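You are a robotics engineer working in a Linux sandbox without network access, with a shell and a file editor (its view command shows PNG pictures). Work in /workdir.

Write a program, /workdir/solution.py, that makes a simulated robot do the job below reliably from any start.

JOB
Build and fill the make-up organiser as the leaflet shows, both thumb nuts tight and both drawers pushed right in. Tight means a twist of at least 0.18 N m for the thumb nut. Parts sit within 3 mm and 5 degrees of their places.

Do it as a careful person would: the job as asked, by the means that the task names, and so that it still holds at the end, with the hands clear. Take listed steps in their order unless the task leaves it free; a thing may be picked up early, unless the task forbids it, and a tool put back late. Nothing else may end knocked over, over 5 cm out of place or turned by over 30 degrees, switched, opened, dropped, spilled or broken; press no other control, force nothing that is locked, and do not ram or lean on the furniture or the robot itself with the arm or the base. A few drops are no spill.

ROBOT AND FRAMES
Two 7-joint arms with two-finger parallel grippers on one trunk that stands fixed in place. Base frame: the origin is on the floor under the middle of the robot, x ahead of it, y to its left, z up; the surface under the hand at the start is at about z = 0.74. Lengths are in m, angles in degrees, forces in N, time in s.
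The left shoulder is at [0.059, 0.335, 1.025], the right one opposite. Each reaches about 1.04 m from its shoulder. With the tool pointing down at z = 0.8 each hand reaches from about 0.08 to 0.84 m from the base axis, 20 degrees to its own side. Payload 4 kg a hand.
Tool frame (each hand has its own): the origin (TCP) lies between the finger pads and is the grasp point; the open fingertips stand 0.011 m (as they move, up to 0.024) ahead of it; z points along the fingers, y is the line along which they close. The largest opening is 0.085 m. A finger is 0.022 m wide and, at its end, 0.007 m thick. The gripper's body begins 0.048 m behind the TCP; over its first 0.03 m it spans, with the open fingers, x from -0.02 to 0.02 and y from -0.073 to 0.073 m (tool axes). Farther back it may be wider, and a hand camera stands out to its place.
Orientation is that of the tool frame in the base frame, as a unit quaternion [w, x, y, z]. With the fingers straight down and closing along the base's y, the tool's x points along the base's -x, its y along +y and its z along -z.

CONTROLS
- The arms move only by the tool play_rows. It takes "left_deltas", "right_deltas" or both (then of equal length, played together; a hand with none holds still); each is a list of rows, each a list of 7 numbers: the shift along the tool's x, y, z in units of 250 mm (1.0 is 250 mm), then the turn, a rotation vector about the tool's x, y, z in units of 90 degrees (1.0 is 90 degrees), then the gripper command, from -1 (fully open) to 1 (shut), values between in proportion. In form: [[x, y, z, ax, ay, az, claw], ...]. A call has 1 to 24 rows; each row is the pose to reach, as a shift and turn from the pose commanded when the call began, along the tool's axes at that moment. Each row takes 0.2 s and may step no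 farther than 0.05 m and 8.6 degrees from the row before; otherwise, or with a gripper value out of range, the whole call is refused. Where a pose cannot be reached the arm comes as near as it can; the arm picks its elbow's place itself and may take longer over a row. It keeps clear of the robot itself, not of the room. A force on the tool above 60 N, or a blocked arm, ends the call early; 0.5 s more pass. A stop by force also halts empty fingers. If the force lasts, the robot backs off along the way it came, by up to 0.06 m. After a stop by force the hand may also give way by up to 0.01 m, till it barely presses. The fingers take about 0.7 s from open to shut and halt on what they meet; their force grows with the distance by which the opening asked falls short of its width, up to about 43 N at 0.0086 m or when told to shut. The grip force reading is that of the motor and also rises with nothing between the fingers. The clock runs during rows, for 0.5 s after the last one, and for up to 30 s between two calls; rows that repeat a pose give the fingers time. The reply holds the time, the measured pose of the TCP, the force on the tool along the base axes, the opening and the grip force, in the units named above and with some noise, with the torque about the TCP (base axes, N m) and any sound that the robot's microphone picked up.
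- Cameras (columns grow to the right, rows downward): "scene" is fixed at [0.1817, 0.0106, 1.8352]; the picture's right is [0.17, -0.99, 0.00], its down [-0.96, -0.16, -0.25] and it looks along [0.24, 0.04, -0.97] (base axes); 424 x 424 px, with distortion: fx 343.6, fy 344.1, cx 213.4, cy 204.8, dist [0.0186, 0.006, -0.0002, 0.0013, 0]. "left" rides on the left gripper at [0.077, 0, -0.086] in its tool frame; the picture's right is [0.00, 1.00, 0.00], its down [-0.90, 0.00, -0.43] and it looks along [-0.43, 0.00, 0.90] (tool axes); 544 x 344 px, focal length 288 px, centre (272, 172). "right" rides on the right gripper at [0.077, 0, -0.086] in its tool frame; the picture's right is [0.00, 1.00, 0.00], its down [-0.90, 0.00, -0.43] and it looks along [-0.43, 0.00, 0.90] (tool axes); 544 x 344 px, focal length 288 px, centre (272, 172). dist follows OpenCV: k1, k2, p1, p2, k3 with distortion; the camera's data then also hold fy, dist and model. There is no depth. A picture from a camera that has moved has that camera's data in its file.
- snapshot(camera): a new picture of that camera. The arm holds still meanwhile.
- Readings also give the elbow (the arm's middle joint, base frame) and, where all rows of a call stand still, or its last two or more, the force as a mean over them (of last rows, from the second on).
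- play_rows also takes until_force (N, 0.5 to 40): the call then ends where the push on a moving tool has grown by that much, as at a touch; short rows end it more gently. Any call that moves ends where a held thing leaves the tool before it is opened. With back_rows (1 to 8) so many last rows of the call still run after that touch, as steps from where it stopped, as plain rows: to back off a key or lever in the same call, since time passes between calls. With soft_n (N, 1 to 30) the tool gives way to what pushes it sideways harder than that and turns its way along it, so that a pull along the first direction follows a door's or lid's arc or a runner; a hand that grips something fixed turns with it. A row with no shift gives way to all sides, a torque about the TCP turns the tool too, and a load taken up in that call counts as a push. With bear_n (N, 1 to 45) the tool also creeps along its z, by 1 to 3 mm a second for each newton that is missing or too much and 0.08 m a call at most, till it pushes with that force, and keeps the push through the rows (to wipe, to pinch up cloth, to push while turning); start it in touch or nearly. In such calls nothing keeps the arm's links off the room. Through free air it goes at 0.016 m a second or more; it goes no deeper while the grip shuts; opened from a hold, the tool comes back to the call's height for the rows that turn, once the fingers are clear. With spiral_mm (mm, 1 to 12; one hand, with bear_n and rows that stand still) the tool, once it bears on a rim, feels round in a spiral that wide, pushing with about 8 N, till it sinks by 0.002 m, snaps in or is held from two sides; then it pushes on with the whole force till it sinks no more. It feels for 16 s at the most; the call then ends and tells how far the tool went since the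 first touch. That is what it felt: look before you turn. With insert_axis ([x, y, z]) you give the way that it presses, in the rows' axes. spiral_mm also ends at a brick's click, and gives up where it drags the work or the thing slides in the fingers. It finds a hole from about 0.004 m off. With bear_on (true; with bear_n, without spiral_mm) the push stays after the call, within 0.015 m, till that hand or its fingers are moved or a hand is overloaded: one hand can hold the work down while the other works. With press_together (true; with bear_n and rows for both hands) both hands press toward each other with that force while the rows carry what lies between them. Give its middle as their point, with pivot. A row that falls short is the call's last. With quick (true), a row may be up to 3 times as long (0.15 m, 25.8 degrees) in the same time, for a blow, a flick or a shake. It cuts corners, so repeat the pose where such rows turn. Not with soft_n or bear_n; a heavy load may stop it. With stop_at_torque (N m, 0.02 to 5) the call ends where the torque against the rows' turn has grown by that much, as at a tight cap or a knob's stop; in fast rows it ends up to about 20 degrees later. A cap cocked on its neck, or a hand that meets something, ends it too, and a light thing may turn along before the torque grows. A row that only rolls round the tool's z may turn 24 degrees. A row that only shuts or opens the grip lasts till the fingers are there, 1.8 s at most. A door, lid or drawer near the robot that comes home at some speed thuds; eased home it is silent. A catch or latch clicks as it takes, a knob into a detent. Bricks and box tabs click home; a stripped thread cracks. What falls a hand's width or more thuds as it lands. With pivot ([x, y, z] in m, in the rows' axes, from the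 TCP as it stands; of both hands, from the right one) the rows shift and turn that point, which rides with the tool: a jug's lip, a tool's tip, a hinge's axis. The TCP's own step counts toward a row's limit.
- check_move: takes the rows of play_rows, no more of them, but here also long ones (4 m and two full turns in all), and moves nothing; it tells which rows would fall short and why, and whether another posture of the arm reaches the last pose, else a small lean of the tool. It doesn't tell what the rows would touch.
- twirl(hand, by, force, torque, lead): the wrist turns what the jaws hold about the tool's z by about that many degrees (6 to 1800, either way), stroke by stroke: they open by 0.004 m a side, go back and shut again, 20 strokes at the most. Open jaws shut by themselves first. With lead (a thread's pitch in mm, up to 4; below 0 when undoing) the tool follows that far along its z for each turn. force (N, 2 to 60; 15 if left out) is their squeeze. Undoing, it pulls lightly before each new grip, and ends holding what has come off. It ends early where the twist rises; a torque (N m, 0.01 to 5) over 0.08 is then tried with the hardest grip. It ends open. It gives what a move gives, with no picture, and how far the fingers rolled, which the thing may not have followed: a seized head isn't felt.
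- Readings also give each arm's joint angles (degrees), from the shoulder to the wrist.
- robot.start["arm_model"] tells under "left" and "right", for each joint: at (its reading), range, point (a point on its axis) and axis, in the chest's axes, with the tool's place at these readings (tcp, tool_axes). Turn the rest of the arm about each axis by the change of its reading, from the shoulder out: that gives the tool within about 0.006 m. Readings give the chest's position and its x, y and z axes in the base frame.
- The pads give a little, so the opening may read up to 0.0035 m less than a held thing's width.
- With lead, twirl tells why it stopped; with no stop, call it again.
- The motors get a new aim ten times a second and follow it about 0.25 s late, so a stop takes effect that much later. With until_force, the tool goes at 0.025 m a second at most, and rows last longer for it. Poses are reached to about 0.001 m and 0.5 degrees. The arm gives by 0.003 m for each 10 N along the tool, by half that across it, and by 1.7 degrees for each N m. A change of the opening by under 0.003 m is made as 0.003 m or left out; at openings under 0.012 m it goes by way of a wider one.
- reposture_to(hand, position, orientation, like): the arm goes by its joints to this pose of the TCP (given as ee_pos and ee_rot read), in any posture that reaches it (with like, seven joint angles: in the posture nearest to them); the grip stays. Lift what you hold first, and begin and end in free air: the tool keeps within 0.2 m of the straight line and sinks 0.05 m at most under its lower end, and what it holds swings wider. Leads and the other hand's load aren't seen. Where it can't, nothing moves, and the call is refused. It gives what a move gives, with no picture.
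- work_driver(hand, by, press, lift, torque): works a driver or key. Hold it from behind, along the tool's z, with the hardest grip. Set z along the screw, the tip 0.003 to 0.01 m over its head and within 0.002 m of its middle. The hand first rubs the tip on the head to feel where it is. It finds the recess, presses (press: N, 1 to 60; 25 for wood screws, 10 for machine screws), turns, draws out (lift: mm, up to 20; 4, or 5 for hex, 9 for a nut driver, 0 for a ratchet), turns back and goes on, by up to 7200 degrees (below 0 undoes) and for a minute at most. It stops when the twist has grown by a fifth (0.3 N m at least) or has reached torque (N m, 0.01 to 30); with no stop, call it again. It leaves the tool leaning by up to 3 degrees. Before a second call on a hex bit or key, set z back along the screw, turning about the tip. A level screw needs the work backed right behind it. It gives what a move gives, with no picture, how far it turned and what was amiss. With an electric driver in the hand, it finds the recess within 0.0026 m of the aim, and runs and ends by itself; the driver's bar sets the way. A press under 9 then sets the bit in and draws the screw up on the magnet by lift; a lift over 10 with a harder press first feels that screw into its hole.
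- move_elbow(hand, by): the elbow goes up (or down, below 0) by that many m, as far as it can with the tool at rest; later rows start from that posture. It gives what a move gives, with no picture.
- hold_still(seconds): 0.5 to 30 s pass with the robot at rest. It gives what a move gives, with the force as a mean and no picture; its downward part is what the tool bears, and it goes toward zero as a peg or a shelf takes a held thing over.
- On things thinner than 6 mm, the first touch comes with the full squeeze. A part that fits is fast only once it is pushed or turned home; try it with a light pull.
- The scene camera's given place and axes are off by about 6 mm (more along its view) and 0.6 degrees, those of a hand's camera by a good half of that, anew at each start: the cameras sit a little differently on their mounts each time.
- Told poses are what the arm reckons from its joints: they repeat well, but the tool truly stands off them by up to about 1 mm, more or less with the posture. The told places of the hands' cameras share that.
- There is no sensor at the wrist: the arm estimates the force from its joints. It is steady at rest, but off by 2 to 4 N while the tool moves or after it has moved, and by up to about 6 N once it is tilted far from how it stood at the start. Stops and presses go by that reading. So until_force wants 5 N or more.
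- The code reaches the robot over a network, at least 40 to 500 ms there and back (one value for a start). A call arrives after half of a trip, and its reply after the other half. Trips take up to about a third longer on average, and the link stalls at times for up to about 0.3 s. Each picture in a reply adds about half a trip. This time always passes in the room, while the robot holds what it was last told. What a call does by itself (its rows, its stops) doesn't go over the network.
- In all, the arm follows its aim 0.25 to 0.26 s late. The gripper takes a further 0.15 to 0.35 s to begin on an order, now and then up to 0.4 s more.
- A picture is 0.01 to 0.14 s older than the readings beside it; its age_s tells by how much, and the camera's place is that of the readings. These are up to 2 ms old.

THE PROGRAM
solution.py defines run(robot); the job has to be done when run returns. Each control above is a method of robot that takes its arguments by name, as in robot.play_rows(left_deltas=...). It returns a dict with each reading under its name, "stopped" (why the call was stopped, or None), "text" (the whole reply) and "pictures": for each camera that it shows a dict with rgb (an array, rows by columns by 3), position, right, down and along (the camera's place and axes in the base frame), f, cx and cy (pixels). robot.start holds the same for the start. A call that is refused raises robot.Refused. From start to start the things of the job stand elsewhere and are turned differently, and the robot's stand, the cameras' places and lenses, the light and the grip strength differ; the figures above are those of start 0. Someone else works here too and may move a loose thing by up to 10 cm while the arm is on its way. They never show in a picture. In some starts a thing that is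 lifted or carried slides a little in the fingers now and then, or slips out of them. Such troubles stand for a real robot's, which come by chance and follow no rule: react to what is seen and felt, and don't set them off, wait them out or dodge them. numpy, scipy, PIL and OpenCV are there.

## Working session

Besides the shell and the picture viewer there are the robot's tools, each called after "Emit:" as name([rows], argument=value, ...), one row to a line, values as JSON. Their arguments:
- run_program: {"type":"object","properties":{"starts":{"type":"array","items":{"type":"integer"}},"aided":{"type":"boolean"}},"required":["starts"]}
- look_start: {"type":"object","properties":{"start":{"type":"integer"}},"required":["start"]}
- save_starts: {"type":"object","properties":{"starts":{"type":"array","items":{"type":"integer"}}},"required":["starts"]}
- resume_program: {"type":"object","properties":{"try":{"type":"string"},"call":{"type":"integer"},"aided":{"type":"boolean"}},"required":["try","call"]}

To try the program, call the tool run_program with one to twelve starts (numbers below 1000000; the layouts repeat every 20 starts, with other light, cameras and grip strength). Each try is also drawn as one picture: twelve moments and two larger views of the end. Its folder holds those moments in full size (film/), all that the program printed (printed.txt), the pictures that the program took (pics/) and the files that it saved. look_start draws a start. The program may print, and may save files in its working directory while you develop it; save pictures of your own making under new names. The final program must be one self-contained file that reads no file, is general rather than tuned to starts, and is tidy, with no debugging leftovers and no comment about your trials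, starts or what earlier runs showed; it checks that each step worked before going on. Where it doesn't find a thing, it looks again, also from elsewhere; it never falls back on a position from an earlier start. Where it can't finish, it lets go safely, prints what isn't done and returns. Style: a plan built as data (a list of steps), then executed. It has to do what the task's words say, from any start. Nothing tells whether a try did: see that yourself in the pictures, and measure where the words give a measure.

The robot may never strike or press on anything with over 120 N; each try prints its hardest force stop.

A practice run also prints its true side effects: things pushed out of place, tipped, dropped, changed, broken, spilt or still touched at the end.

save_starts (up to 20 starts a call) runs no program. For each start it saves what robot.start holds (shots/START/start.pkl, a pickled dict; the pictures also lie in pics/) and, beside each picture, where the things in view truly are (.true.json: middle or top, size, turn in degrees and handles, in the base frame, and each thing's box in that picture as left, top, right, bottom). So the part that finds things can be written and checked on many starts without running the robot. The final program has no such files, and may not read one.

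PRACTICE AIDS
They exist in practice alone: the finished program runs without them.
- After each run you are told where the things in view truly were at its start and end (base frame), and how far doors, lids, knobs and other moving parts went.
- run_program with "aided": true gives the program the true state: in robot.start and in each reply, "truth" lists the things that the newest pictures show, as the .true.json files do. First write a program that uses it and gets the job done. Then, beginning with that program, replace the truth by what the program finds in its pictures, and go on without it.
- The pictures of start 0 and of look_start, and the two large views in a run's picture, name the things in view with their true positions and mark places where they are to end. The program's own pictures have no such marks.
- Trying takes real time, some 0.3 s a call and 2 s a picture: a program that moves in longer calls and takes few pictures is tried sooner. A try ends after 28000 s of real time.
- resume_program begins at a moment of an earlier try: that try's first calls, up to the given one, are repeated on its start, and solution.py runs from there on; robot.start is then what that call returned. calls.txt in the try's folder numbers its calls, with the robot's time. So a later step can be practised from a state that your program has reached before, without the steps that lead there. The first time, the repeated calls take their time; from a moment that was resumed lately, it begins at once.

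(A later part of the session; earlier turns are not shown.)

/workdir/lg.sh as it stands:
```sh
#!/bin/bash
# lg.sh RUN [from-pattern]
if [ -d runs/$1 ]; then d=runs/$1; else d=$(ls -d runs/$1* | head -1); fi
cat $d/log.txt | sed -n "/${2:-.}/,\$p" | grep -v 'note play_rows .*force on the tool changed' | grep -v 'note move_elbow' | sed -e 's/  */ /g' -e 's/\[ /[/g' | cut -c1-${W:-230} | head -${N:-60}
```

Emit:
run_program(starts=[60,61,62,63,64,65,66,67,68,69,70,71])

```text
start 60: the program ran to its end; ended at 1662 s after 727 calls; force stops 0; side effects: none; picture: runs/026_start60/film.png
truly, at the start (base frame, m): organiser base middle [0.516, 0.152, 0.777], turned -72.0 degrees; stepped wall panel middle [0.53, 0.519, 0.789], turned -92.0 degrees; stepped wall panel middle [0.528, 0.477, 0.789], turned -92.0 degrees; stepped wall panel middle [0.526, 0.435, 0.789], turned -92.0 degrees; stepped wall panel middle [0.525, 0.393, 0.789], turned -92.0 degrees; slotted divider middle [0.401, -0.083, 0.785], turned 174.0 degrees; mirror panel middle [0.397, -0.127, 0.837], turned 174.0 degrees; deck board middle [0.322, 0.13, 0.753], turned -89.0 degrees; small drawer middle [0.305, 0.366, 0.759], turned -179.0 degrees; brush cup middle [0.581, -0.343, 0.789], turned 154.0 degrees; small drawer middle [0.341, 0.492, 0.759], turned -13.0 degrees; brush cup middle [0.682, -0.169, 0.789], turned 88.0 degrees; lipstick middle [0.442, -0.344, 0.781], turned -57.0 degrees; lipstick middle [0.415, -0.219, 0.781], turned -77.0 degrees; lipstick middle [0.485, -0.287, 0.781], turned -112.0 degrees; thumb nut middle [0.292, -0.223, 0.746], turned -7.0 degrees
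truly, at the end (base frame, m): organiser base middle [0.516, 0.152, 0.777], turned -72.0 degrees; stepped wall panel middle [0.478, 0.276, 0.79], turned -72.0 degrees; stepped wall panel middle [0.504, 0.194, 0.79], turned -72.0 degrees; stepped wall panel middle [0.53, 0.112, 0.79], turned -72.0 degrees; stepped wall panel middle [0.556, 0.03, 0.79], turned -73.0 degrees; slotted divider middle [0.524, 0.155, 0.794], turned -72.0 degrees; mirror panel middle [0.565, 0.168, 0.845], turned -72.0 degrees; deck board middle [0.486, 0.143, 0.799], turned -73.0 degrees; small drawer middle [0.512, 0.061, 0.775], turned -72.0 degrees; brush cup middle [0.571, 0.08, 0.805], turned 108.0 degrees; small drawer middle [0.46, 0.225, 0.775], turned -72.0 degrees; brush cup middle [0.519, 0.244, 0.805], turned 107.0 degrees; lipstick middle [0.478, 0.169, 0.789], turned 17.0 degrees; lipstick middle [0.486, 0.143, 0.789], turned -72.0 degrees; lipstick middle [0.495, 0.117, 0.789], turned -72.0 degrees; thumb nut middle [0.44, 0.288, 0.808], turned 34.0 degrees

start 61: the program ran to its end; ended at 1672 s after 735 calls; force stops 0; side effects: none; picture: runs/026_start61/film.png
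truly, at the start (base frame, m): organiser base middle [0.599, 0.084, 0.777], turned 105.0 degrees; stepped wall panel middle [0.648, 0.439, 0.789], turned -118.0 degrees; stepped wall panel middle [0.628, 0.402, 0.789], turned -118.0 degrees; stepped wall panel middle [0.608, 0.365, 0.789], turned -118.0 degrees; stepped wall panel middle [0.588, 0.328, 0.789], turned -118.0 degrees; slotted divider middle [0.516, -0.144, 0.785], turned 176.0 degrees; mirror panel middle [0.513, -0.188, 0.837], turned 176.0 degrees; deck board middle [0.395, 0.11, 0.753], turned -85.0 degrees; small drawer middle [0.453, 0.369, 0.759], turned -154.0 degrees; brush cup middle [0.437, -0.275, 0.789], turned -94.0 degrees; small drawer middle [0.412, 0.506, 0.759], turned -35.0 degrees; brush cup middle [0.639, -0.262, 0.789], turned -158.0 degrees; lipstick middle [0.582, -0.354, 0.781], turned -108.0 degrees; lipstick middle [0.549, -0.286, 0.781], turned -87.0 degrees; lipstick middle [0.448, -0.342, 0.781], turned -86.0 degrees; thumb nut middle [0.378, -0.237, 0.746], turned 46.0 degrees
truly, at the end (base frame, m): organiser base middle [0.599, 0.084, 0.777], turned 105.0 degrees; stepped wall panel middle [0.632, -0.041, 0.79], turned 105.0 degrees; stepped wall panel middle [0.609, 0.042, 0.79], turned 105.0 degrees; stepped wall panel middle [0.586, 0.125, 0.79], turned 105.0 degrees; stepped wall panel middle [0.563, 0.208, 0.79], turned 105.0 degrees; slotted divider middle [0.59, 0.082, 0.793], turned 105.0 degrees; mirror panel middle [0.548, 0.07, 0.845], turned 105.0 degrees; deck board middle [0.629, 0.092, 0.799], turned -75.0 degrees; small drawer middle [0.651, 0.01, 0.775], turned 105.0 degrees; brush cup middle [0.593, -0.007, 0.805], turned -75.0 degrees; small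 drawer middle [0.605, 0.175, 0.775], turned 105.0 degrees; brush cup middle [0.547, 0.16, 0.805], turned -75.0 degrees; lipstick middle [0.636, 0.066, 0.789], turned -75.0 degrees; lipstick middle [0.629, 0.092, 0.789], turned -75.0 degrees; lipstick middle [0.622, 0.118, 0.789], turned -74.0 degrees; thumb nut middle [0.669, -0.054, 0.808], turned 25.0 degrees

start 62: the program ran to its end; ended at 1699 s after 667 calls; force stops 0; side effects: none; picture: runs/026_start62/film.png
truly, at the start (base frame, m): organiser base middle [0.532, 0.052, 0.777], turned -90.0 degrees; stepped wall panel middle [0.631, 0.476, 0.789], turned -81.0 degrees; stepped wall panel middle [0.637, 0.435, 0.789], turned -81.0 degrees; stepped wall panel middle [0.644, 0.393, 0.789], turned -81.0 degrees; stepped wall panel middle [0.65, 0.352, 0.789], turned -81.0 degrees; slotted divider middle [0.5, -0.153, 0.785], turned -180.0 degrees; mirror panel middle [0.5, -0.197, 0.837], turned -180.0 degrees; deck board middle [0.335, 0.126, 0.753], turned -89.0 degrees; small drawer middle [0.496, 0.343, 0.759], turned -49.0 degrees; brush cup middle [0.702, -0.27, 0.789], turned -32.0 degrees; small drawer middle [0.357, 0.433, 0.759], turned 150.0 degrees; brush cup middle [0.514, -0.288, 0.789], turned -27.0 degrees; lipstick middle [0.367, -0.343, 0.781], turned -64.0 degrees; lipstick middle [0.41, -0.241, 0.781], turned -86.0 degrees; lipstick middle [0.489, -0.359, 0.781], turned -86.0 degrees; thumb nut middle [0.343, -0.238, 0.746], turned -25.0 degrees
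truly, at the end (base frame, m): organiser base middle [0.531, 0.052, 0.777], turned -90.0 degrees; stepped wall panel middle [0.533, 0.181, 0.79], turned -90.0 degrees; stepped wall panel middle [0.533, 0.095, 0.79], turned -90.0 degrees; stepped wall panel middle [0.532, 0.009, 0.79], turned -90.0 degrees; stepped wall panel middle [0.532, -0.077, 0.79], turned -90.0 degrees; slotted divider middle [0.54, 0.052, 0.793], turned 90.0 degrees; mirror panel middle [0.584, 0.052, 0.845], turned -90.0 degrees; deck board middle [0.5, 0.053, 0.799], turned -90.0 degrees; small drawer middle [0.501, 0.138, 0.775], turned -90.0 degrees; brush cup middle [0.561, -0.034, 0.805], turned -91.0 degrees; small drawer middle [0.5, -0.034, 0.775], turned -90.0 degrees; brush cup middle [0.563, 0.138, 0.805], turned -91.0 degrees; lipstick middle [0.501, 0.08, 0.789], turned 0.0 degrees; lipstick middle [0.501, 0.053, 0.789], turned -91.0 degrees; lipstick middle [0.5, 0.025, 0.789], turned 0.0 degrees; thumb nut middle [0.501, 0.204, 0.808], turned 5.0 degrees

start 63: the program ran to its end; ended at 1464 s after 656 calls; force stops 0; side effects: none; picture: runs/026_start63/film.png
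truly, at the start (base frame, m): organiser base middle [0.594, -0.019, 0.777], turned -104.0 degrees; stepped wall panel middle [0.591, 0.342, 0.789], turned -72.0 degrees; stepped wall panel middle [0.604, 0.302, 0.789], turned -72.0 degrees; stepped wall panel middle [0.617, 0.262, 0.789], turned -72.0 degrees; stepped wall panel middle [0.63, 0.222, 0.789], turned -72.0 degrees; slotted divider middle [0.57, -0.255, 0.785], turned -180.0 degrees; mirror panel middle [0.57, -0.299, 0.837], turned -180.0 degrees; deck board middle [0.381, -0.064, 0.753], turned -92.0 degrees; small drawer middle [0.462, 0.319, 0.759], turned -110.0 degrees; brush cup middle [0.402, -0.458, 0.789], turned -68.0 degrees; small drawer middle [0.574, 0.494, 0.759], turned -147.0 degrees; brush cup middle [0.616, -0.385, 0.789], turned -137.0 degrees; lipstick middle [0.422, -0.362, 0.781], turned -58.0 degrees; lipstick middle [0.538, -0.394, 0.781], turned -70.0 degrees; lipstick middle [0.489, -0.362, 0.781], turned -96.0 degrees; thumb nut middle [0.367, -0.324, 0.746], turned -106.0 degrees
truly, at the end (base frame, m): organiser base middle [0.594, -0.019, 0.777], turned -104.0 degrees; stepped wall panel middle [0.627, 0.106, 0.79], turned -104.0 degrees; stepped wall panel middle [0.606, 0.022, 0.79], turned -104.0 degrees; stepped wall panel middle [0.585, -0.061, 0.79], turned -104.0 degrees; stepped wall panel middle [0.564, -0.144, 0.79], turned -104.0 degrees; slotted divider middle [0.602, -0.021, 0.794], turned 76.0 degrees; mirror panel middle [0.645, -0.032, 0.845], turned -104.0 degrees; deck board middle [0.564, -0.011, 0.799], turned -104.0 degrees; small drawer middle [0.543, -0.095, 0.775], turned -104.0 degrees; brush cup middle [0.603, -0.11, 0.805], turned -104.0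 degrees; small drawer middle [0.586, 0.071, 0.775], turned -104.0 degrees; brush cup middle [0.645, 0.057, 0.805], turned -104.0 degrees; lipstick middle [0.571, 0.015, 0.789], turned -15.0 degrees; lipstick middle [0.564, -0.012, 0.789], turned -14.0 degrees; lipstick middle [0.558, -0.038, 0.789], turned -104.0 degrees; thumb nut middle [0.601, 0.136, 0.808], turned -66.0 degrees

start 64: the program ran to its end; ended at 1811 s after 741 calls; force stops 0; side effects: none; picture: runs/026_start64/film.png
truly, at the start (base frame, m): organiser base middle [0.469, 0.204, 0.777], turned -83.0 degrees; stepped wall panel middle [0.561, 0.555, 0.789], turned -77.0 degrees; stepped wall panel middle [0.571, 0.514, 0.789], turned -77.0 degrees; stepped wall panel middle [0.58, 0.473, 0.789], turned -77.0 degrees; stepped wall panel middle [0.59, 0.433, 0.789], turned -77.0 degrees; slotted divider middle [0.436, -0.046, 0.785], turned -175.0 degrees; mirror panel middle [0.439, -0.09, 0.837], turned -175.0 degrees; deck board middle [0.298, 0.187, 0.753], turned -88.0 degrees; small drawer middle [0.319, 0.444, 0.759], turned -85.0 degrees; brush cup middle [0.454, -0.241, 0.789], turned -32.0 degrees; small drawer middle [0.337, 0.66, 0.759], turned 44.0 degrees; brush cup middle [0.576, -0.218, 0.789], turned -165.0 degrees; lipstick middle [0.231, -0.169, 0.781], turned -114.0 degrees; lipstick middle [0.376, -0.182, 0.781], turned -93.0 degrees; thumb nut middle [0.43, -0.149, 0.746], turned 4.0 degrees; panel rack middle [0.438, -0.068, 0.754], turned -85.0 degrees
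truly, at the end (base frame, m): organiser base middle [0.469, 0.204, 0.777], turned -83.0 degrees; stepped wall panel middle [0.454, 0.332, 0.79], turned -83.0 degrees; stepped wall panel middle [0.465, 0.247, 0.79], turned -83.0 degrees; stepped wall panel middle [0.475, 0.161, 0.79], turned -83.0 degrees; stepped wall panel middle [0.485, 0.076, 0.79], turned -83.0 degrees; slotted divider middle [0.477, 0.205, 0.793], turned -83.0 degrees; mirror panel middle [0.521, 0.211, 0.845], turned -83.0 degrees; deck board middle [0.438, 0.201, 0.799], turned -83.0 degrees; small drawer middle [0.448, 0.115, 0.775], turned -83.0 degrees; brush cup middle [0.488, 0.293, 0.805], turned -83.0 degrees; small drawer middle [0.428, 0.285, 0.775], turned -83.0 degrees; brush cup middle [0.508, 0.122, 0.805], turned 96.0 degrees; lipstick middle [0.435, 0.227, 0.789], turned -83.0 degrees; lipstick middle [0.438, 0.2, 0.789], turned -83.0 degrees; lipstick middle [0.442, 0.174, 0.789], turned 7.0 degrees; thumb nut middle [0.42, 0.351, 0.808], turned 28.0 degrees

start 65: the program ran to its end; ended at 1611 s after 734 calls; force stops 0; side effects: none; picture: runs/026_start65/film.png
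truly, at the start (base frame, m): organiser base middle [0.649, 0.168, 0.777], turned -68.0 degrees; stepped wall panel middle [0.622, 0.585, 0.789], turned -87.0 degrees; stepped wall panel middle [0.624, 0.543, 0.789], turned -87.0 degrees; stepped wall panel middle [0.626, 0.501, 0.789], turned -87.0 degrees; stepped wall panel middle [0.629, 0.459, 0.789], turned -87.0 degrees; slotted divider middle [0.659, -0.059, 0.785], turned 176.0 degrees; mirror panel middle [0.656, -0.103, 0.837], turned 176.0 degrees; deck board middle [0.45, 0.185, 0.753], turned -95.0 degrees; small drawer middle [0.504, 0.459, 0.759], turned -87.0 degrees; brush cup middle [0.721, -0.321, 0.789], turned 37.0 degrees; small drawer middle [0.473, 0.571, 0.759], turned -92.0 degrees; brush cup middle [0.817, -0.223, 0.789], turned 118.0 degrees; lipstick middle [0.428, -0.182, 0.781], turned -90.0 degrees; lipstick middle [0.669, -0.187, 0.781], turned -104.0 degrees; lipstick middle [0.521, -0.201, 0.781], turned -64.0 degrees; thumb nut middle [0.587, -0.193, 0.746], turned 49.0 degrees
truly, at the end (base frame, m): organiser base middle [0.649, 0.168, 0.777], turned -68.0 degrees; stepped wall panel middle [0.603, 0.289, 0.79], turned -69.0 degrees; stepped wall panel middle [0.634, 0.209, 0.79], turned -69.0 degrees; stepped wall panel middle [0.666, 0.129, 0.79], turned -69.0 degrees; stepped wall panel middle [0.697, 0.049, 0.79], turned -69.0 degrees; slotted divider middle [0.657, 0.171, 0.793], turned 111.0 degrees; mirror panel middle [0.697, 0.187, 0.845], turned -69.0 degrees; deck board middle [0.62, 0.158, 0.799], turned -68.0 degrees; small drawer middle [0.652, 0.078, 0.775], turned -69.0 degrees; brush cup middle [0.646, 0.26, 0.805], turned 112.0 degrees; small drawer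 middle [0.589, 0.237, 0.775], turned -68.0 degrees; brush cup middle [0.708, 0.099, 0.805], turned 111.0 degrees; lipstick middle [0.611, 0.182, 0.789], turned -69.0 degrees; lipstick middle [0.621, 0.157, 0.789], turned -158.0 degrees; lipstick middle [0.63, 0.132, 0.789], turned -68.0 degrees; thumb nut middle [0.676, 0.016, 0.808], turned 43.0 degrees

start 66: the program ran to its end; ended at 2265 s after 978 calls; force stops 0; side effects: none; picture: runs/026_start66/film.png
truly, at the start (base frame, m): organiser base middle [0.686, 0.127, 0.777], turned -82.0 degrees; stepped wall panel middle [0.652, 0.489, 0.789], turned -99.0 degrees; stepped wall panel middle [0.646, 0.447, 0.789], turned -99.0 degrees; stepped wall panel middle [0.639, 0.406, 0.789], turned -99.0 degrees; stepped wall panel middle [0.632, 0.365, 0.789], turned -99.0 degrees; slotted divider middle [0.644, -0.104, 0.785], turned 173.0 degrees; mirror panel middle [0.639, -0.147, 0.837], turned 173.0 degrees; deck board middle [0.516, 0.115, 0.753], turned -97.0 degrees; small drawer middle [0.51, 0.447, 0.759], turned -15.0 degrees; brush cup middle [0.505, -0.418, 0.789], turned -24.0 degrees; small drawer middle [0.59, 0.606, 0.759], turned -150.0 degrees; brush cup middle [0.771, -0.318, 0.789], turned -121.0 degrees; lipstick middle [0.513, -0.288, 0.781], turned -70.0 degrees; lipstick middle [0.591, -0.213, 0.781], turned -104.0 degrees; lipstick middle [0.613, -0.296, 0.781], turned -68.0 degrees; thumb nut middle [0.662, -0.23, 0.746], turned 114.0 degrees
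truly, at the end (base frame, m): organiser base middle [0.686, 0.127, 0.777], turned -82.0 degrees; stepped wall panel middle [0.669, 0.255, 0.79], turned -82.0 degrees; stepped wall panel middle [0.681, 0.17, 0.79], turned -82.0 degrees; stepped wall panel middle [0.693, 0.085, 0.79], turned -82.0 degrees; stepped wall panel middle [0.705, 0.0, 0.79], turned -82.0 degrees; slotted divider middle [0.694, 0.129, 0.794], turned 98.0 degrees; mirror panel middle [0.737, 0.135, 0.845], turned -82.0 degrees; deck board middle [0.654, 0.123, 0.799], turned -82.0 degrees; small drawer middle [0.667, 0.037, 0.775], turned -82.0 degrees; brush cup middle [0.704, 0.217, 0.805], turned -82.0 degrees; small drawer middle [0.643, 0.208, 0.775], turned -82.0 degrees; brush cup middle [0.727, 0.047, 0.805], turned -82.0 degrees; lipstick middle [0.598, -0.203, 0.749], turned 81.0 degrees; lipstick middle [0.635, -0.233, 0.749], turned -96.0 degrees; lipstick middle [0.613, -0.296, 0.781], turned -68.0 degrees; thumb nut middle [0.676, -0.028, 0.808], turned 106.0 degrees
red lipstick Trouble('the fingers met something on their way to the lipstick')

start 67: the program ran to its end; ended at 1491 s after 662 calls; force stops 0; side effects: none; picture: runs/026_start67/film.png
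truly, at the start (base frame, m): organiser base middle [0.488, 0.0, 0.777], turned 93.0 degrees; stepped wall panel middle [0.525, 0.392, 0.789], turned -110.0 degrees; stepped wall panel middle [0.511, 0.353, 0.789], turned -110.0 degrees; stepped wall panel middle [0.497, 0.313, 0.789], turned -110.0 degrees; stepped wall panel middle [0.483, 0.274, 0.789], turned -110.0 degrees; slotted divider middle [0.415, -0.249, 0.785], turned 177.0 degrees; mirror panel middle [0.413, -0.293, 0.837], turned 177.0 degrees; deck board middle [0.32, -0.021, 0.753], turned -78.0 degrees; small drawer middle [0.344, 0.228, 0.759], turned 85.0 degrees; brush cup middle [0.382, -0.548, 0.789], turned 81.0 degrees; brush cup middle [0.495, -0.506, 0.789], turned 29.0 degrees; lipstick middle [0.271, -0.409, 0.781], turned -52.0 degrees; lipstick middle [0.477, -0.411, 0.781], turned -108.0 degrees; lipstick middle [0.404, -0.399, 0.781], turned -99.0 degrees; thumb nut middle [0.616, -0.334, 0.746], turned 163.0 degrees; thumb nut middle [0.522, -0.412, 0.746], turned -124.0 degrees
truly, at the end (base frame, m): organiser base middle [0.488, 0.0, 0.777], turned 93.0 degrees; stepped wall panel middle [0.493, -0.128, 0.79], turned 92.0 degrees; stepped wall panel middle [0.489, -0.043, 0.79], turned 92.0 degrees; stepped wall panel middle [0.485, 0.043, 0.79], turned 92.0 degrees; stepped wall panel middle [0.481, 0.129, 0.79], turned 92.0 degrees; slotted divider middle [0.479, 0.0, 0.793], turned 93.0 degrees; mirror panel middle [0.435, -0.001, 0.845], turned 93.0 degrees; deck board middle [0.519, 0.002, 0.799], turned -87.0 degrees; small drawer middle [0.515, 0.087, 0.775], turned 93.0 degrees; brush cup middle [0.454, 0.085, 0.805], turned 92.0 degrees; small drawer middle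 [0.522, -0.085, 0.775], turned 93.0 degrees; brush cup middle [0.462, -0.087, 0.805], turned 93.0 degrees; lipstick middle [0.52, -0.025, 0.789], turned 3.0 degrees; lipstick middle [0.519, 0.001, 0.789], turned -87.0 degrees; lipstick middle [0.518, 0.029, 0.789], turned -87.0 degrees; thumb nut middle [0.512, 0.154, 0.808], turned -176.0 degrees

start 68: the program ran to its end; ended at 1868 s after 752 calls; force stops 0; side effects: none; picture: runs/026_start68/film.png
truly, at the start (base frame, m): organiser base middle [0.597, 0.068, 0.777], turned -103.0 degrees; stepped wall panel middle [0.614, 0.44, 0.789], turned -102.0 degrees; stepped wall panel middle [0.605, 0.399, 0.789], turned -102.0 degrees; stepped wall panel middle [0.596, 0.358, 0.789], turned -102.0 degrees; stepped wall panel middle [0.587, 0.317, 0.789], turned -102.0 degrees; slotted divider middle [0.558, -0.189, 0.785], turned 179.0 degrees; mirror panel middle [0.557, -0.233, 0.837], turned 179.0 degrees; deck board middle [0.432, 0.019, 0.753], turned -91.0 degrees; small drawer middle [0.422, 0.268, 0.759], turned -125.0 degrees; brush cup middle [0.575, -0.341, 0.789], turned -66.0 degrees; small drawer middle [0.452, 0.448, 0.759], turned -159.0 degrees; brush cup middle [0.416, -0.341, 0.789], turned 177.0 degrees; lipstick middle [0.453, -0.414, 0.781], turned -87.0 degrees; lipstick middle [0.514, -0.286, 0.781], turned -100.0 degrees; lipstick middle [0.496, -0.328, 0.781], turned -101.0 degrees; thumb nut middle [0.497, -0.466, 0.746], turned -47.0 degrees
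truly, at the end (base frame, m): organiser base middle [0.597, 0.068, 0.777], turned -103.0 degrees; stepped wall panel middle [0.628, 0.193, 0.79], turned -103.0 degrees; stepped wall panel middle [0.608, 0.109, 0.79], turned -103.0 degrees; stepped wall panel middle [0.589, 0.025, 0.79], turned -103.0 degrees; stepped wall panel middle [0.569, -0.058, 0.79], turned -103.0 degrees; slotted divider middle [0.606, 0.065, 0.794], turned 77.0 degrees; mirror panel middle [0.648, 0.056, 0.845], turned -103.0 degrees; deck board middle [0.568, 0.074, 0.799], turned -103.0 degrees; small drawer middle [0.548, -0.009, 0.775], turned -103.0 degrees; small drawer middle [0.587, 0.158, 0.775], turned -103.0 degrees; brush cup middle [0.608, -0.023, 0.805], turned -103.0 degrees; lipstick middle [0.574, 0.101, 0.789], turned -13.0 degrees; lipstick middle [0.568, 0.075, 0.789], turned -103.0 degrees; lipstick middle [0.561, 0.048, 0.789], turned 167.0 degrees; thumb nut middle [0.602, 0.223, 0.808], turned 20.0 degrees; thumb nut middle [0.533, -0.073, 0.808], turned -30.0 degrees

start 69: the program ran to its end; ended at 1631 s after 768 calls; force stops 0; side effects: none; picture: runs/026_start69/film.png
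truly, at the start (base frame, m): organiser base middle [0.514, 0.072, 0.777], turned -99.0 degrees; stepped wall panel middle [0.556, 0.425, 0.789], turned -83.0 degrees; stepped wall panel middle [0.562, 0.383, 0.789], turned -83.0 degrees; stepped wall panel middle [0.567, 0.342, 0.789], turned -83.0 degrees; stepped wall panel middle [0.573, 0.3, 0.789], turned -83.0 degrees; slotted divider middle [0.524, -0.152, 0.785], turned -179.0 degrees; mirror panel middle [0.525, -0.196, 0.837], turned -179.0 degrees; deck board middle [0.349, 0.09, 0.753], turned -87.0 degrees; small drawer middle [0.428, 0.401, 0.759], turned 113.0 degrees; brush cup middle [0.456, -0.468, 0.789], turned 26.0 degrees; small drawer middle [0.535, 0.518, 0.759], turned 78.0 degrees; brush cup middle [0.687, -0.276, 0.789], turned -29.0 degrees; lipstick middle [0.536, -0.373, 0.781], turned -95.0 degrees; lipstick middle [0.446, -0.254, 0.781], turned -100.0 degrees; lipstick middle [0.482, -0.31, 0.781], turned -85.0 degrees; thumb nut middle [0.313, -0.18, 0.746], turned 58.0 degrees
truly, at the end (base frame, m): organiser base middle [0.514, 0.072, 0.777], turned -99.0 degrees; stepped wall panel middle [0.535, 0.2, 0.79], turned -99.0 degrees; stepped wall panel middle [0.522, 0.114, 0.79], turned -98.0 degrees; stepped wall panel middle [0.509, 0.03, 0.79], turned -99.0 degrees; stepped wall panel middle [0.496, -0.055, 0.79], turned -99.0 degrees; slotted divider middle [0.523, 0.071, 0.794], turned 81.0 degrees; mirror panel middle [0.566, 0.064, 0.845], turned -99.0 degrees; deck board middle [0.484, 0.077, 0.799], turned -99.0 degrees; brush cup middle [0.558, 0.152, 0.805], turned 81.0 degrees; brush cup middle [0.532, -0.017, 0.805], turned 81.0 degrees; lipstick middle [0.488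, 0.104, 0.789], turned -99.0 degrees; lipstick middle [0.484, 0.077, 0.789], turned -99.0 degrees; lipstick middle [0.48, 0.05, 0.789], turned -9.0 degrees; thumb nut middle [0.507, 0.227, 0.808], turned 82.0 degrees; thumb nut middle [0.461, -0.073, 0.808], turned -5.0 degrees

start 70: the program ran to its end; ended at 1516 s after 677 calls; force stops 0; side effects: none; picture: runs/026_start70/film.png
truly, at the start (base frame, m): organiser base middle [0.574, 0.107, 0.777], turned -93.0 degrees; stepped wall panel middle [0.621, 0.508, 0.789], turned -90.0 degrees; stepped wall panel middle [0.621, 0.466, 0.789], turned -90.0 degrees; stepped wall panel middle [0.621, 0.424, 0.789], turned -90.0 degrees; stepped wall panel middle [0.621, 0.382, 0.789], turned -90.0 degrees; slotted divider middle [0.545, -0.114, 0.785], turned -180.0 degrees; mirror panel middle [0.545, -0.158, 0.837], turned -180.0 degrees; deck board middle [0.397, 0.192, 0.753], turned -91.0 degrees; small drawer middle [0.496, 0.389, 0.759], turned -109.0 degrees; brush cup middle [0.423, -0.332, 0.789], turned 178.0 degrees; small drawer middle [0.61, 0.617, 0.759], turned -54.0 degrees; brush cup middle [0.566, -0.238, 0.789], turned 51.0 degrees; lipstick middle [0.509, -0.337, 0.781], turned -111.0 degrees; lipstick middle [0.369, -0.154, 0.781], turned -56.0 degrees; lipstick middle [0.572, -0.307, 0.781], turned -94.0 degrees; thumb nut middle [0.419, -0.229, 0.746], turned -75.0 degrees
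truly, at the end (base frame, m): organiser base middle [0.574, 0.107, 0.777], turned -93.0 degrees; stepped wall panel middle [0.582, 0.235, 0.79], turned -93.0 degrees; stepped wall panel middle [0.578, 0.149, 0.79], turned -93.0 degrees; stepped wall panel middle [0.573, 0.063, 0.79], turned -93.0 degrees; stepped wall panel middle [0.569, -0.022, 0.79], turned -93.0 degrees; slotted divider middle [0.583, 0.106, 0.793], turned -93.0 degrees; mirror panel middle [0.627, 0.104, 0.845], turned -93.0 degrees; deck board middle [0.543, 0.108, 0.799], turned -93.0 degrees; small drawer middle [0.539, 0.022, 0.775], turned -93.0 degrees; brush cup middle [0.6, 0.019, 0.805], turned -93.0 degrees; small drawer middle [0.548, 0.195, 0.775], turned -93.0 degrees; brush cup middle [0.609, 0.19, 0.805], turned 87.0 degrees; lipstick middle [0.545, 0.135, 0.789], turned -3.0 degrees; lipstick middle [0.544, 0.108, 0.789], turned -3.0 degrees; lipstick middle [0.542, 0.082, 0.789], turned -93.0 degrees; thumb nut middle [0.535, -0.044, 0.808], turned -84.0 degrees

start 71: the program ran to its end; ended at 1580 s after 663 calls; force stops 0; side effects: none; picture: runs/026_start71/film.png
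truly, at the start (base frame, m): organiser base middle [0.474, 0.161, 0.777], turned -95.0 degrees; stepped wall panel middle [0.497, 0.524, 0.789], turned -92.0 degrees; stepped wall panel middle [0.495, 0.482, 0.789], turned -92.0 degrees; stepped wall panel middle [0.494, 0.44, 0.789], turned -92.0 degrees; stepped wall panel middle [0.492, 0.398, 0.789], turned -92.0 degrees; slotted divider middle [0.473, -0.075, 0.785], turned -177.0 degrees; mirror panel middle [0.476, -0.118, 0.837], turned -177.0 degrees; deck board middle [0.297, 0.176, 0.753], turned -89.0 degrees; small drawer middle [0.336, 0.439, 0.759], turned 179.0 degrees; brush cup middle [0.637, -0.299, 0.789], turned 127.0 degrees; small drawer middle [0.515, 0.65, 0.759], turned 158.0 degrees; brush cup middle [0.73, -0.173, 0.789], turned 164.0 degrees; lipstick middle [0.349, -0.268, 0.781], turned -72.0 degrees; lipstick middle [0.377, -0.183, 0.781], turned -85.0 degrees; lipstick middle [0.423, -0.305, 0.781], turned -77.0 degrees; thumb nut middle [0.275, -0.045, 0.746], turned 130.0 degrees
truly, at the end (base frame, m): organiser base middle [0.474, 0.161, 0.777], turned -95.0 degrees; stepped wall panel middle [0.487, 0.289, 0.79], turned -95.0 degrees; stepped wall panel middle [0.479, 0.204, 0.79], turned -95.0 degrees; stepped wall panel middle [0.471, 0.118, 0.79], turned -95.0 degrees; stepped wall panel middle [0.463, 0.032, 0.79], turned -95.0 degrees; slotted divider middle [0.482, 0.16, 0.793], turned -95.0 degrees; mirror panel middle [0.526, 0.156, 0.845], turned -95.0 degrees; deck board middle [0.443, 0.164, 0.799], turned -95.0 degrees; small drawer middle [0.435, 0.078, 0.775], turned -95.0 degrees; brush cup middle [0.512, 0.243, 0.805], turned 85.0 degrees; small drawer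 middle [0.451, 0.25, 0.775], turned -95.0 degrees; brush cup middle [0.497, 0.073, 0.805], turned -95.0 degrees; lipstick middle [0.445, 0.191, 0.789], turned -5.0 degrees; lipstick middle [0.443, 0.164, 0.789], turned -6.0 degrees; lipstick middle [0.44, 0.138, 0.789], turned -5.0 degrees; thumb nut middle [0.457, 0.315, 0.808], turned 170.0 degrees
```

```bash
cd /workdir; cat ev.sh; W=170 N=14 ./ev.sh 026
```

```text
#!/bin/bash
# ev.sh RUN...: notable events (RUN = 024 or 024_start1)
for r in "$@"; do if [ -d runs/$r ]; then ds=runs/$r; else ds=$(ls -d runs/${r}_*); fi; for d in $ds; do echo "#### $d $(grep -c spiral $d/log.txt) spirals; $(grep checkpoint $d/log.txt | tail -1)"; grep -E "${P:-!!|doubt|refind|still there|slide\?|short|thud|crack|sound|Error|left the|heard}" $d/log.txt | sed -e 's/  */ /g' -e 's/\[ /[/g' | cut -c1-${W:-170} | uniq -c -f1 | sed -e 's/^ *1 //' -e 's/^ *//' | head -${N:-14}; done; done
#### runs/026_start60 0 spirals; 724| == checkpoint end clock 1649.6 real 1174
75| short right [3.81 -1.18 -1.26 -0.07 0.11 -0.18] [-14.1, 4.5, 33.6, 96.8, -22.4, 67.1, 57.3]
148| note play_rows left stopped in row 5 (left hand): the held thing left the tool; the commanded pose is now the measured one ['stopped in row 5 (left hand): the held t
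148| !! trouble the left arm was stopped: stopped in row 5 (left hand): the held thing left the tool; the commanded pose is now the measured one
149| doubt wall white
169| refind wall [549.45 434.11 755.39 -0.39 0.08 -92.12] moved [-1.88 25.05 -129.83 -0.59 0.15 -0.2 ]
2 396| note twirl left the twist at the wrist rose to the torque asked for ['fingers rolled: 11.0', 'strokes: 2', 'stopped: the twist at the wrist rose to the torque asked 
460| doubt drawer green
460| !! trouble the drawer isn't where it was
482| refind drawer [390.01 579.73 740.35 -0.44 -0.52 -20.33] moved [29.83 89.91 0.35 -0.38 -0.56 -7.67]
494| slide? 0.71 0.94 [2.56 -0.04 0.47 0.02 0.37 0.07]
547| slide? 0.76 0.88 [-0.7 0.74 1.33 0.34 0.29 0.15]
599| slide? 0.71 0.85 [1.97 0.94 1.45 -0.34 -1.25 -0.2 ]
#### runs/026_start61 1 spirals; 732| == checkpoint end clock 1661.2 real 1233
166| short left [1.18 1.33 4.48 -0.16 0.33 -0. ] [11.5, 42.5, -19.9, 80.9, 15.4, 59.2, 130.1]
225| slide? 0.88 0.89 [-0.42 -0.04 -0.23 0.23 -0.04 0.08]
229| slide? 0.9 0.89 [0.23 0.05 0.39 -0.23 0.12 -0.06]
327| doubt nut gold
328| !! trouble the nut isn't where it was
349| refind nut [364.45 -143.14 739.87 -2.1 2.4 -133.49] moved [83.02 47.27 -0.13 0.42 -3.5 157.88]
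421| short right [1.52 1.14 3.76 0.21 -0.12 -0.11] [-43.5, 8.3, -9.8, 97.9, -16.6, 62.2, 69.1]
467| note twirl left the twist at the wrist rose to the torque asked for ['fingers rolled: 11.0', 'strokes: 2', 'stopped: the twist at the wrist rose to the torque asked 
502| slide? 0.74 0.83 [0.31 0.38 0.24 0.24 0.92 0.42]
540| slide? 0.56 0.97 [-1.53 0.01 3.1 -0.03 2.62 0.04]
551| slide? 0.74 0.83 [-0.52 -0.76 3.06 0.19 1.37 -0.22]
571| slide? 0.82 0.94 [-0.12 0. 0.24 -0.07 0.45 -0.06]
#### runs/026_start62 0 spirals; 664| == checkpoint end clock 1686.4 real 1165
366| note twirl left the twist at the wrist rose to the torque asked for ['fingers rolled: 21.0', 'strokes: 2', 'stopped: the twist at the wrist rose to the torque asked 
490| slide? 0.61 0.81 [0.01 -0.74 1.05 -0.07 0.25 -0.12]
#### runs/026_start63 2 spirals; 653| == checkpoint end clock 1453.5 real 1116
181| slide? 0.92 0.92 [-0.07 0.02 0.08 0.32 -0.03 -0.3 ]
223| slide? 0.83 0.85 [-0.11 -0. 0.29 -0.02 0.02 0. ]
227| short right [-2.11 -0.12 4.52 0.07 0. -0.73] [24.7, 43.1, 10.6, 58.8, -17.5, 73.2, 62.6]
345| short left [-0.31 -1.64 4.17 0.22 0.34 -1.02] [13.6, 48.5, -11.1, 75.0, 9.9, 57.0, 17.7]
359| note twirl left the twist at the wrist rose to the torque asked for ['fingers rolled: 11.0', 'strokes: 2', 'stopped: the twist at the wrist rose to the torque asked 
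487| slide? 0.57 0.75 [-0.16 -0.14 0.66 -0.09 -0.27 -0. ]
559| slide? 0.78 0.87 [-3.25 0.23 1.12 0.05 1.9 -0.06]
612| slide? 0.75 0.88 [-2.61 0.25 3.45 -0.04 0.87 0.01]
#### runs/026_start64 2 spirals; 739| == checkpoint end clock 1801.0 real 1233
93| slide? 0.88 0.88 [-0.04 0. 0.03 0.01 0.03 0. ]
247| slide? 0.8 0.92 [-0.59 0.08 -0.11 -0.12 0.44 -0.13]
307| doubt nut gold
308| !! trouble the nut isn't where it was
328| refind nut [486.79 -173.95 739.48 -2.68 -0.23 103.55] moved [19.39 -60.4 -0.52 -2.28 0.84 53.46]
376| note twirl left the twist at the wrist rose to the torque asked for ['fingers rolled: 11.0', 'strokes: 2', 'stopped: the twist at the wrist rose to the torque asked 
425| note twirl left the twist at the wrist rose to the torque asked for ['fingers rolled: 21.0', 'strokes: 2', 'stopped: the twist at the wrist rose to the torque asked 
444| slide? 0.79 0.93 [-1.84 0.49 3.57 0.27 2.68 -0.43]
497| slide? 0.67 0.82 [-0.05 0.39 5.4 -0.3 0.8 0.04]
573| slide? 0.77 0.85 [-2.67 -0.09 0.04 0.16 -1.34 0.07]
594| note play_rows right stopped in row 11 (right hand): the held thing left the tool; the commanded pose is now the measured one ['heard: thud', 'stopped in row 11 (rig
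594| !! trouble the right arm was stopped: stopped in row 11 (right hand): the held thing left the tool; the commanded pose is now the measured one
595| doubt cup purple
619| refind cup [622.77 -201.5 759.25 36.2 -105.71 -105.4 ] moved [83.12 127.64 -131.51 89.34 -12.84 -13.32]
#### runs/026_start65 2 spirals; 732| == checkpoint end clock 1601.3 real 1185
146| note play_rows left stopped in row 19 (left hand): the held thing left the tool; the commanded pose is now the measured one ['heard: thud', 'stopped in row 19 (left 
146| !! trouble the left arm was stopped: stopped in row 19 (left hand): the held thing left the tool; the commanded pose is now the measured one
147| doubt wall white
168| refind wall [665.12 129.48 756.93 0.42 -0.77 -68.83] moved [-0.17 1.58 -52.5 0.58 -0.41 -0.37]
269| slide? 0.62 0.8 [-1.9 0.2 3.64 0.39 -0.32 -0.1 ]
339| slide? 0.47 0.91 [-1.38 -0.01 0.53 0.09 3.86 0.39]
407| short left [-2.7 -0.08 4.18 -0.13 -0.65 -1.06] [3.3, 40.5, 0.1, 91.5, -0.1, 48.8, 20.3]
421| note twirl left the twist at the wrist rose to the torque asked for ['fingers rolled: 11.0', 'strokes: 2', 'stopped: the twist at the wrist rose to the torque asked 
534| slide? 0.24 0.56 [6.11 -0.24 9.07 0.05 -19.82 0.16]
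534| slide? 0.56 0.65 [4.66 0.48 -9.88 0.2 -9.14 -0.54]
534| !! trouble the drawer has turned in the fingers
592| slide? 0.73 0.91 [-4.21 -0.01 6.43 -0. 0.14 -0.04]
601| slide? 0.61 0.8 [3.03 0.13 -5.28 -0.09 1.23 -0.04]
717| slide? 0.8 0.89 [-0.87 0.01 1.53 0.06 0.04 0.01]
#### runs/026_start66 0 spirals; 977| == checkpoint trouble clock 2259.8 real 1416
176| note play_rows left stopped in row 7 (left hand): the held thing left the tool; the commanded pose is now the measured one ['stopped in row 7 (left hand): the held t
176| !! trouble the left arm was stopped: stopped in row 7 (left hand): the held thing left the tool; the commanded pose is now the measured one
177| doubt wall white
197| refind wall [631.87 366.33 755.4 0.17 0.17 -98.8 ] moved [-47.72 -36.13 -151.83 0.17 1.2 -2.37]
245| slide? 0.97 0.98 [1.47 -0.48 4.4 0.04 -1.2 0.19]
268| slide? 0.77 0.77 [-0.07 0.03 0.91 -0.01 0.04 -0.01]
432| note twirl left the twist at the wrist rose to the torque asked for ['fingers rolled: 11.0', 'strokes: 2', 'stopped: the twist at the wrist rose to the torque asked 
553| slide? 0.59 0.83 [0.34 -1.15 1.78 0.01 1.01 -0.23]
600| slide? 0.79 0.98 [-0.18 0.04 2.52 0.06 -2.05 -0.13]
679| note play_rows right stopped in row 10 (right hand): the held thing left the tool; the commanded pose is now the measured one ['heard: thud', 'stopped in row 10 (rig
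679| !! trouble the right arm was stopped: stopped in row 10 (right hand): the held thing left the tool; the commanded pose is now the measured one
680| doubt lipstick red
699| refind lipstick [556.15 -199.86 748.84 69.28 67.28 65.24] moved [70.1 5.69 -139.65 38.61 -102.59 -107.89]
706| doubt lipstick red
#### runs/026_start67 4 spirals; 660| == checkpoint end clock 1481.4 real 1131
227| slide? 0.63 0.89 [2.26 -0.11 -0.41 -0.08 -1.93 -0.06]
230| short right [0.97 0.43 5.42 -0.06 -0.08 0.33] [34.3, 25.1, 0.2, 92.5, -8.3, 58.3, -117.3]
317| short right [3.56 -3.58 2.61 -0.63 0.49 -1.61] [1.8, 37.2, -5.3, 96.1, -22.1, 48.5, -76.6]
349| short left [4.33 -0.44 -1.93 0.06 -0.09 0.25] [-24.8, 0.6, 28.0, 99.3, -22.3, 65.8, 59.7]
530| short right [-4.41 -0.39 0.97 0.37 -0.95 -0.15] [17.5, 28.3, -20.6, 89.0, 11.1, 65.5, 52.3]
536| slide? 0.63 0.92 [1.68 -0.58 1.51 0.28 -4.75 0.15]
537| short right [5.49 0.04 0.72 -0.28 1.18 0.02] [12.4, 26.6, -23.1, 94.4, 6.5, 56.7, 56.4]
#### runs/026_start68 1 spirals; 750| == checkpoint end clock 1857.4 real 1262
359| note twirl left the twist at the wrist rose to the torque asked for ['fingers rolled: 21.0', 'strokes: 2', 'stopped: the twist at the wrist rose to the torque asked 
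397| short right [0.79 -0.23 5.32 -0. 0.34 -0.98] [38.3, 44.5, 17.1, 84.7, -14.8, 53.0, -59.8]
429| slide? 0.76 0.89 [-0.47 0.07 1.83 0.6 -0.1 -0.38]
476| slide? 0.57 0.89 [-1.09 -0.25 3.19 0.15 1.8 -0.24]
490| slide? 0.69 0.78 [-0.04 -0.27 0.87 0.29 0.15 -0.14]
560| slide? 0.46 0.89 [0.39 -0.08 5.53 -0.13 -0.37 -0.05]
645| note play_rows right stopped in row 9 (right hand): the held thing left the tool; the commanded pose is now the measured one ['stopped in row 9 (right hand): the hel
645| !! trouble the right arm was stopped: stopped in row 9 (right hand): the held thing left the tool; the commanded pose is now the measured one
646| doubt lipstick black
667| refind lipstick [500.97 -317.61 747.97 78.22 52.13 54.71] moved [-27.76 129.73 -162.24 62.94 -76.13 -75.37]
681| note play_rows right stopped in row 15 (right hand): the held thing left the tool; the commanded pose is now the measured one ['heard: thud', 'stopped in row 15 (rig
681| !! trouble the right arm was stopped: stopped in row 15 (right hand): the held thing left the tool; the commanded pose is now the measured one
682| doubt lipstick black
702| refind lipstick [400.44 -150.53 748.33 57.67 84.17 84.1 ] moved [-63.76 -163.8 -70. 1.48 -22.76 -28.19]
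#### runs/026_start69 4 spirals; 765| == checkpoint end clock 1619.6 real 1229
221| slide? 0.89 0.88 [0.16 0.02 0.04 -0.04 -0.04 -0.02]
359| note twirl left the twist at the wrist rose to the torque asked for ['fingers rolled: 12.0', 'strokes: 2', 'stopped: the twist at the wrist rose to the torque asked 
409| note twirl left the twist at the wrist rose to the torque asked for ['fingers rolled: 53.0', 'strokes: 2', 'stopped: the twist at the wrist rose to the torque asked 
477| slide? 0.76 0.94 [0.79 -0.15 1.81 -0.21 3.21 0.02]
587| note play_rows right stopped in row 6 (right hand): the held thing left the tool; the commanded pose is now the measured one ['heard: thud', 'stopped in row 6 (right
587| !! trouble the right arm was stopped: stopped in row 6 (right hand): the held thing left the tool; the commanded pose is now the measured one
588| doubt lipstick red
609| refind lipstick [535.95 -372.08 740.44 -0.51 0.12 177.12] moved [2.35 27.5 -153.32 -0.04 0.01 -4.5 ]
623| note play_rows right stopped in row 11 (right hand): the held thing left the tool; the commanded pose is now the measured one ['heard: thud', 'stopped in row 11 (rig
623| !! trouble the right arm was stopped: stopped in row 11 (right hand): the held thing left the tool; the commanded pose is now the measured one
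624| doubt lipstick red
644| refind lipstick [560.95 -275.71 749.99 13.1 -99.85 -146.31] moved [4.55 93.6 -157.15 69.26 -10.36 -25.37]
657| slide? 0.82 1.0 [-1.22 0.05 0.57 0. 0.83 -0.06]
702| slide? 0.78 0.86 [-0.51 -0.18 0.65 0.06 7.44 -0.01]
#### runs/026_start70 2 spirals; 673| == checkpoint end clock 1504.1 real 1129
360| note twirl left the twist at the wrist rose to the torque asked for ['fingers rolled: 11.0', 'strokes: 2', 'stopped: the twist at the wrist rose to the torque asked 
621| slide? 0.82 0.94 [1.5 0.1 -1.93 -0.06 -0.47 0.01]
676| short right [0.99 1.48 3.62 0.19 0.04 -0.31] [-36.7, 1.1, 16.2, 100.1, -22.8, 64.8, 60.3]
#### runs/026_start71 4 spirals; 660| == checkpoint end clock 1568.8 real 1196
288| slide? 0.97 0.97 [-0.39 0.03 0.46 0. -0.03 -0.01]
302| slide? 0.98 0.98 [0.07 -0.02 -0.14 -0.04 0.08 -0.03]
309| short left [1.46 1.75 3.69 0.07 0. 0.32] [58.0, 50.8, 10.4, 69.5, 8.3, 78.4, 40.1]
356| note twirl left the twist at the wrist rose to the torque asked for ['fingers rolled: 520.0', 'strokes: 6', 'stopped: the twist at the wrist rose to the torque asked
405| note twirl left the twist at the wrist rose to the torque asked for ['fingers rolled: 52.0', 'strokes: 2', 'stopped: the twist at the wrist rose to the torque asked 
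623| slide? 0.74 0.88 [1.56 -0.06 -0.25 -0.04 -2.02 -0.01]
```

```bash
cd /workdir; W=190 N=150 ./lg.sh 026_start66 'red lipstick'
```

```text
665| == checkpoint red lipstick clock 1626.0 real 1173
669| refit lipstick 1.0 [0.39 0.83 0.03 -0. 0.05 0.5 ]
673| refit lipstick 1.0 [-0.11 -0.31 0.01 0.01 0.01 -1.09]
674| grasp right lipstick err [0.57 -0.43 -0.45 0.5 -0.02 0.83] gap 0.0184 18 [0. -4.86 87.35 -116.4 116.4 20.53]
677| measure lipstick 1 0.95 held [0.66 -0. -0.53 0.17 -0.32 -0.05] 0.0184
677| == checkpoint held red lipstick clock 1646.0 real 1182
679| note play_rows right stopped in row 10 (right hand): the held thing left the tool; the commanded pose is now the measured one ['heard: thud', 'stopped in row 10 (right hand): the held t
679| !! trouble the right arm was stopped: stopped in row 10 (right hand): the held thing left the tool; the commanded pose is now the measured one
679| == checkpoint trouble clock 1654.1 real 1186
680| doubt lipstick red
692| below 0.34 [-3.42 2.88 -144.61 -0.83 -0.1 1.71]
692| located False 0.24 0.92 [556.03 -199.74 748.7 71.16 66.27 66.27]
699| below 0.93 [0.23 0.36 0.08 -0.02 0.11 -0.02]
699| examined True [556.15 -199.86 748.84 69.28 67.28 65.24]
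699| refind lipstick [556.15 -199.86 748.84 69.28 67.28 65.24] moved [70.1 5.69 -139.65 38.61 -102.59 -107.89]
703| refit lipstick 0.96 [-1.65 -0.04 -0.17 -0.05 1.4 0.01]
706| doubt lipstick red
706| !! trouble the fingers met something on their way to the lipstick
706| == checkpoint trouble clock 1709.4 real 1209
718| below 0.92 [2.05 0.26 0.06 0.07 -1.95 -0.01]
725| below 0.86 [-0.16 0.03 -0.16 -0.02 0.34 0.02]
725| examined True [555.68 -199.56 749.12 70.21 66.3 66.6 ]
725| refind lipstick [555.68 -199.56 749.12 70.21 66.3 66.6 ] moved [1.91 0.33 -0.26 -0.26 -1.38 1.62]
730| refit lipstick 0.95 [-0.26 -0.05 0.79 0.01 0.1 0. ]
733| doubt lipstick red
733| !! trouble the fingers met something on their way to the lipstick
733| == checkpoint trouble clock 1762.7 real 1228
745| below 0.88 [0.4 -0.03 -0.35 -0. -0.25 -0. ]
752| below 0.89 [-0.16 -0.06 -0.38 -0.01 0.22 -0. ]
752| examined True [555.52 -199.52 749.31 69.96 66.44 66.58]
752| refind lipstick [555.52 -199.52 749.31 69.96 66.44 66.58] moved [0.3 0.24 -0.95 -0.08 0.02 -0.2 ]
757| refit lipstick 1.0 [-1.65 -0.05 1.34 -0.01 0.88 0.01]
760| doubt lipstick red
760| !! trouble the fingers met something on their way to the lipstick
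760| == checkpoint trouble clock 1816.3 real 1246
772| below 0.87 [1.76 -0.05 -0.79 0.01 -1.15 -0.01]
779| below 0.87 [-0.21 -0.03 -0.21 -0.01 0.27 0.01]
779| examined True [555.86 -199.69 749.09 69.99 66.34 66.78]
779| refind lipstick [555.86 -199.69 749.09 69.99 66.34 66.78] moved [1.51 -0.17 -0.97 -0.08 -0.83 0.16]
784| refit lipstick 0.98 [-1.02 -0.04 0.73 -0. 0.53 0.01]
787| doubt lipstick red
787| !! trouble the fingers met something on their way to the lipstick
787| == checkpoint trouble clock 1871.3 real 1266
799| below 0.87 [1.22 -0.09 -0.46 0. -0.71 -0.01]
806| below 0.88 [-0.31 0.02 -0.49 -0.01 0.08 -0. ]
806| examined True [555.35 -199.67 749.55 69.81 66.56 66.36]
806| refind lipstick [555.35 -199.67 749.55 69.81 66.56 66.36] moved [1.01 0.5 -1.22 0.1 -0.62 -0.43]
811| refit lipstick 0.96 [-0.05 -0.07 1.81 0.01 0.08 0. ]
814| doubt lipstick red
814| !! trouble the fingers met something on their way to the lipstick
814| == checkpoint trouble clock 1925.6 real 1288
826| below 0.84 [0.28 -0.13 -1.14 0. -0.25 -0. ]
833| below 0.84 [-0.13 -0.2 -0.52 -0. 0.17 0. ]
833| examined True [555.46 -199.64 749.15 69.8 66.58 66.42]
833| refind lipstick [555.46 -199.64 749.15 69.8 66.58 66.42] moved [0.1 -0.32 -1.71 -0.02 -0.02 0.02]
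838| refit lipstick 1.0 [-1.02 -0.02 1.01 -0.01 0.43 0.01]
841| doubt lipstick red
841| !! trouble the fingers met something on their way to the lipstick
841| == checkpoint trouble clock 1980.2 real 1310
853| below 0.86 [1.32 -0.01 -0.44 0.01 -0.79 -0.01]
860| below 0.87 [-0.43 0.06 -0.26 -0.01 0.19 0. ]
860| examined True [555.83 -199.93 748.96 69.64 66.54 66.23]
860| refind lipstick [555.83 -199.93 748.96 69.64 66.54 66.23] moved [0.76 -0.18 -0.61 -0.08 -0.54 -0.21]
865| refit lipstick 0.99 [-1.27 -0.04 0.84 -0.01 1.01 0.01]
868| doubt lipstick red
868| !! trouble the fingers met something on their way to the lipstick
868| == checkpoint trouble clock 2034.7 real 1332
880| below 0.83 [1.8 0.06 -0.64 0.02 -1.11 -0.01]
887| below 0.85 [-0.39 0.07 -0.29 -0.01 0.12 0. ]
887| examined True [555.6 -199.86 749.26 69.71 66.6 66.43]
887| refind lipstick [555.6 -199.86 749.26 69.71 66.6 66.43] moved [1.34 0.34 -1.04 0.04 -0.87 0.14]
892| refit lipstick 0.99 [-1.23 -0.03 0.97 -0.01 0.84 0.01]
895| doubt lipstick red
895| !! trouble the fingers met something on their way to the lipstick
895| == checkpoint trouble clock 2091.2 real 1354
907| below 0.85 [1.73 -0.03 -0.69 0.02 -1.16 -0.01]
914| below 0.87 [-0.2 -0.02 -0.2 -0.01 0.09 0. ]
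914| examined True [555.58 -199.74 749.35 69.91 66.47 66.62]
914| refind lipstick [555.58 -199.74 749.35 69.91 66.47 66.62] moved [1.36 0.12 -0.97 0.02 -0.85 0.25]
919| refit lipstick 0.96 [-0.17 -0.06 1.29 0.01 0.04 0. ]
922| doubt lipstick red
922| !! trouble the fingers met something on their way to the lipstick
922| == checkpoint trouble clock 2146.2 real 1376
935| below 0.87 [0.37 -0.08 -0.97 -0. -0.27 -0. ]
942| below 0.87 [-0.33 -0.02 -0.38 -0.01 0.12 0. ]
942| examined True [555.45 -199.9 749.28 69.78 66.51 66.44]
942| refind lipstick [555.45 -199.9 749.28 69.78 66.51 66.44] moved [0. -0.01 -1.41 -0.03 -0.1 -0.2 ]
947| refit lipstick 0.97 [-1.57 -0.06 1.36 -0.01 0.96 0.01]
950| doubt lipstick red
950| !! trouble the fingers met something on their way to the lipstick
950| == checkpoint trouble clock 2203.8 real 1397
962| below 0.85 [1.8 -0.1 -0.75 0.01 -1.08 -0.01]
969| below 0.86 [-0. -0.07 -0.27 -0. 0.16 0. ]
969| examined True [555.69 -199.72 749.21 69.69 66.67 66.41]
969| refind lipstick [555.69 -199.72 749.21 69.69 66.67 66.41] moved [1.78 -0.01 -1.1 0.06 -0.87 -0.12]
974| refit lipstick 0.95 [-0.37 -0.02 0.92 0. 0.06 0.01]
977| doubt lipstick red
977| !! trouble the fingers met something on their way to the lipstick
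977| == checkpoint trouble clock 2259.8 real 1416
977| Traceback (most recent call last):
 File "solution.py", line 2776, in script
 job.carry_out(PLAN)
 ~~~~~~~~~~~~~^^^^^^
 File "solution.py", line 2576, in carry_out
 self.work_on(step)
 ~~~~~~~~~~~~^^^^^^
 File "solution.py", line 2592, in work_on
 return self.fetch(step, berth)
 ~~~~~~~~~~^^^^^^^^^^^^^
 File "solution.py", line 2628, in fetch
 return self.pick(*choice)
 ~~~~~~~~~^^^^^^^^^
 File "solution.py", line 2096, in pick
 self.grasp(hand, thing, grip)
 ~~~~~~~~~~^^^^^^^^^^^^^^^^^^^
 File "solution.py", line 2077, in grasp
 raise Trouble(f"the fingers met something on their way to the {thing.kind}")
<run_path>.Trouble: the fingers met something on their way to the lipstick
```

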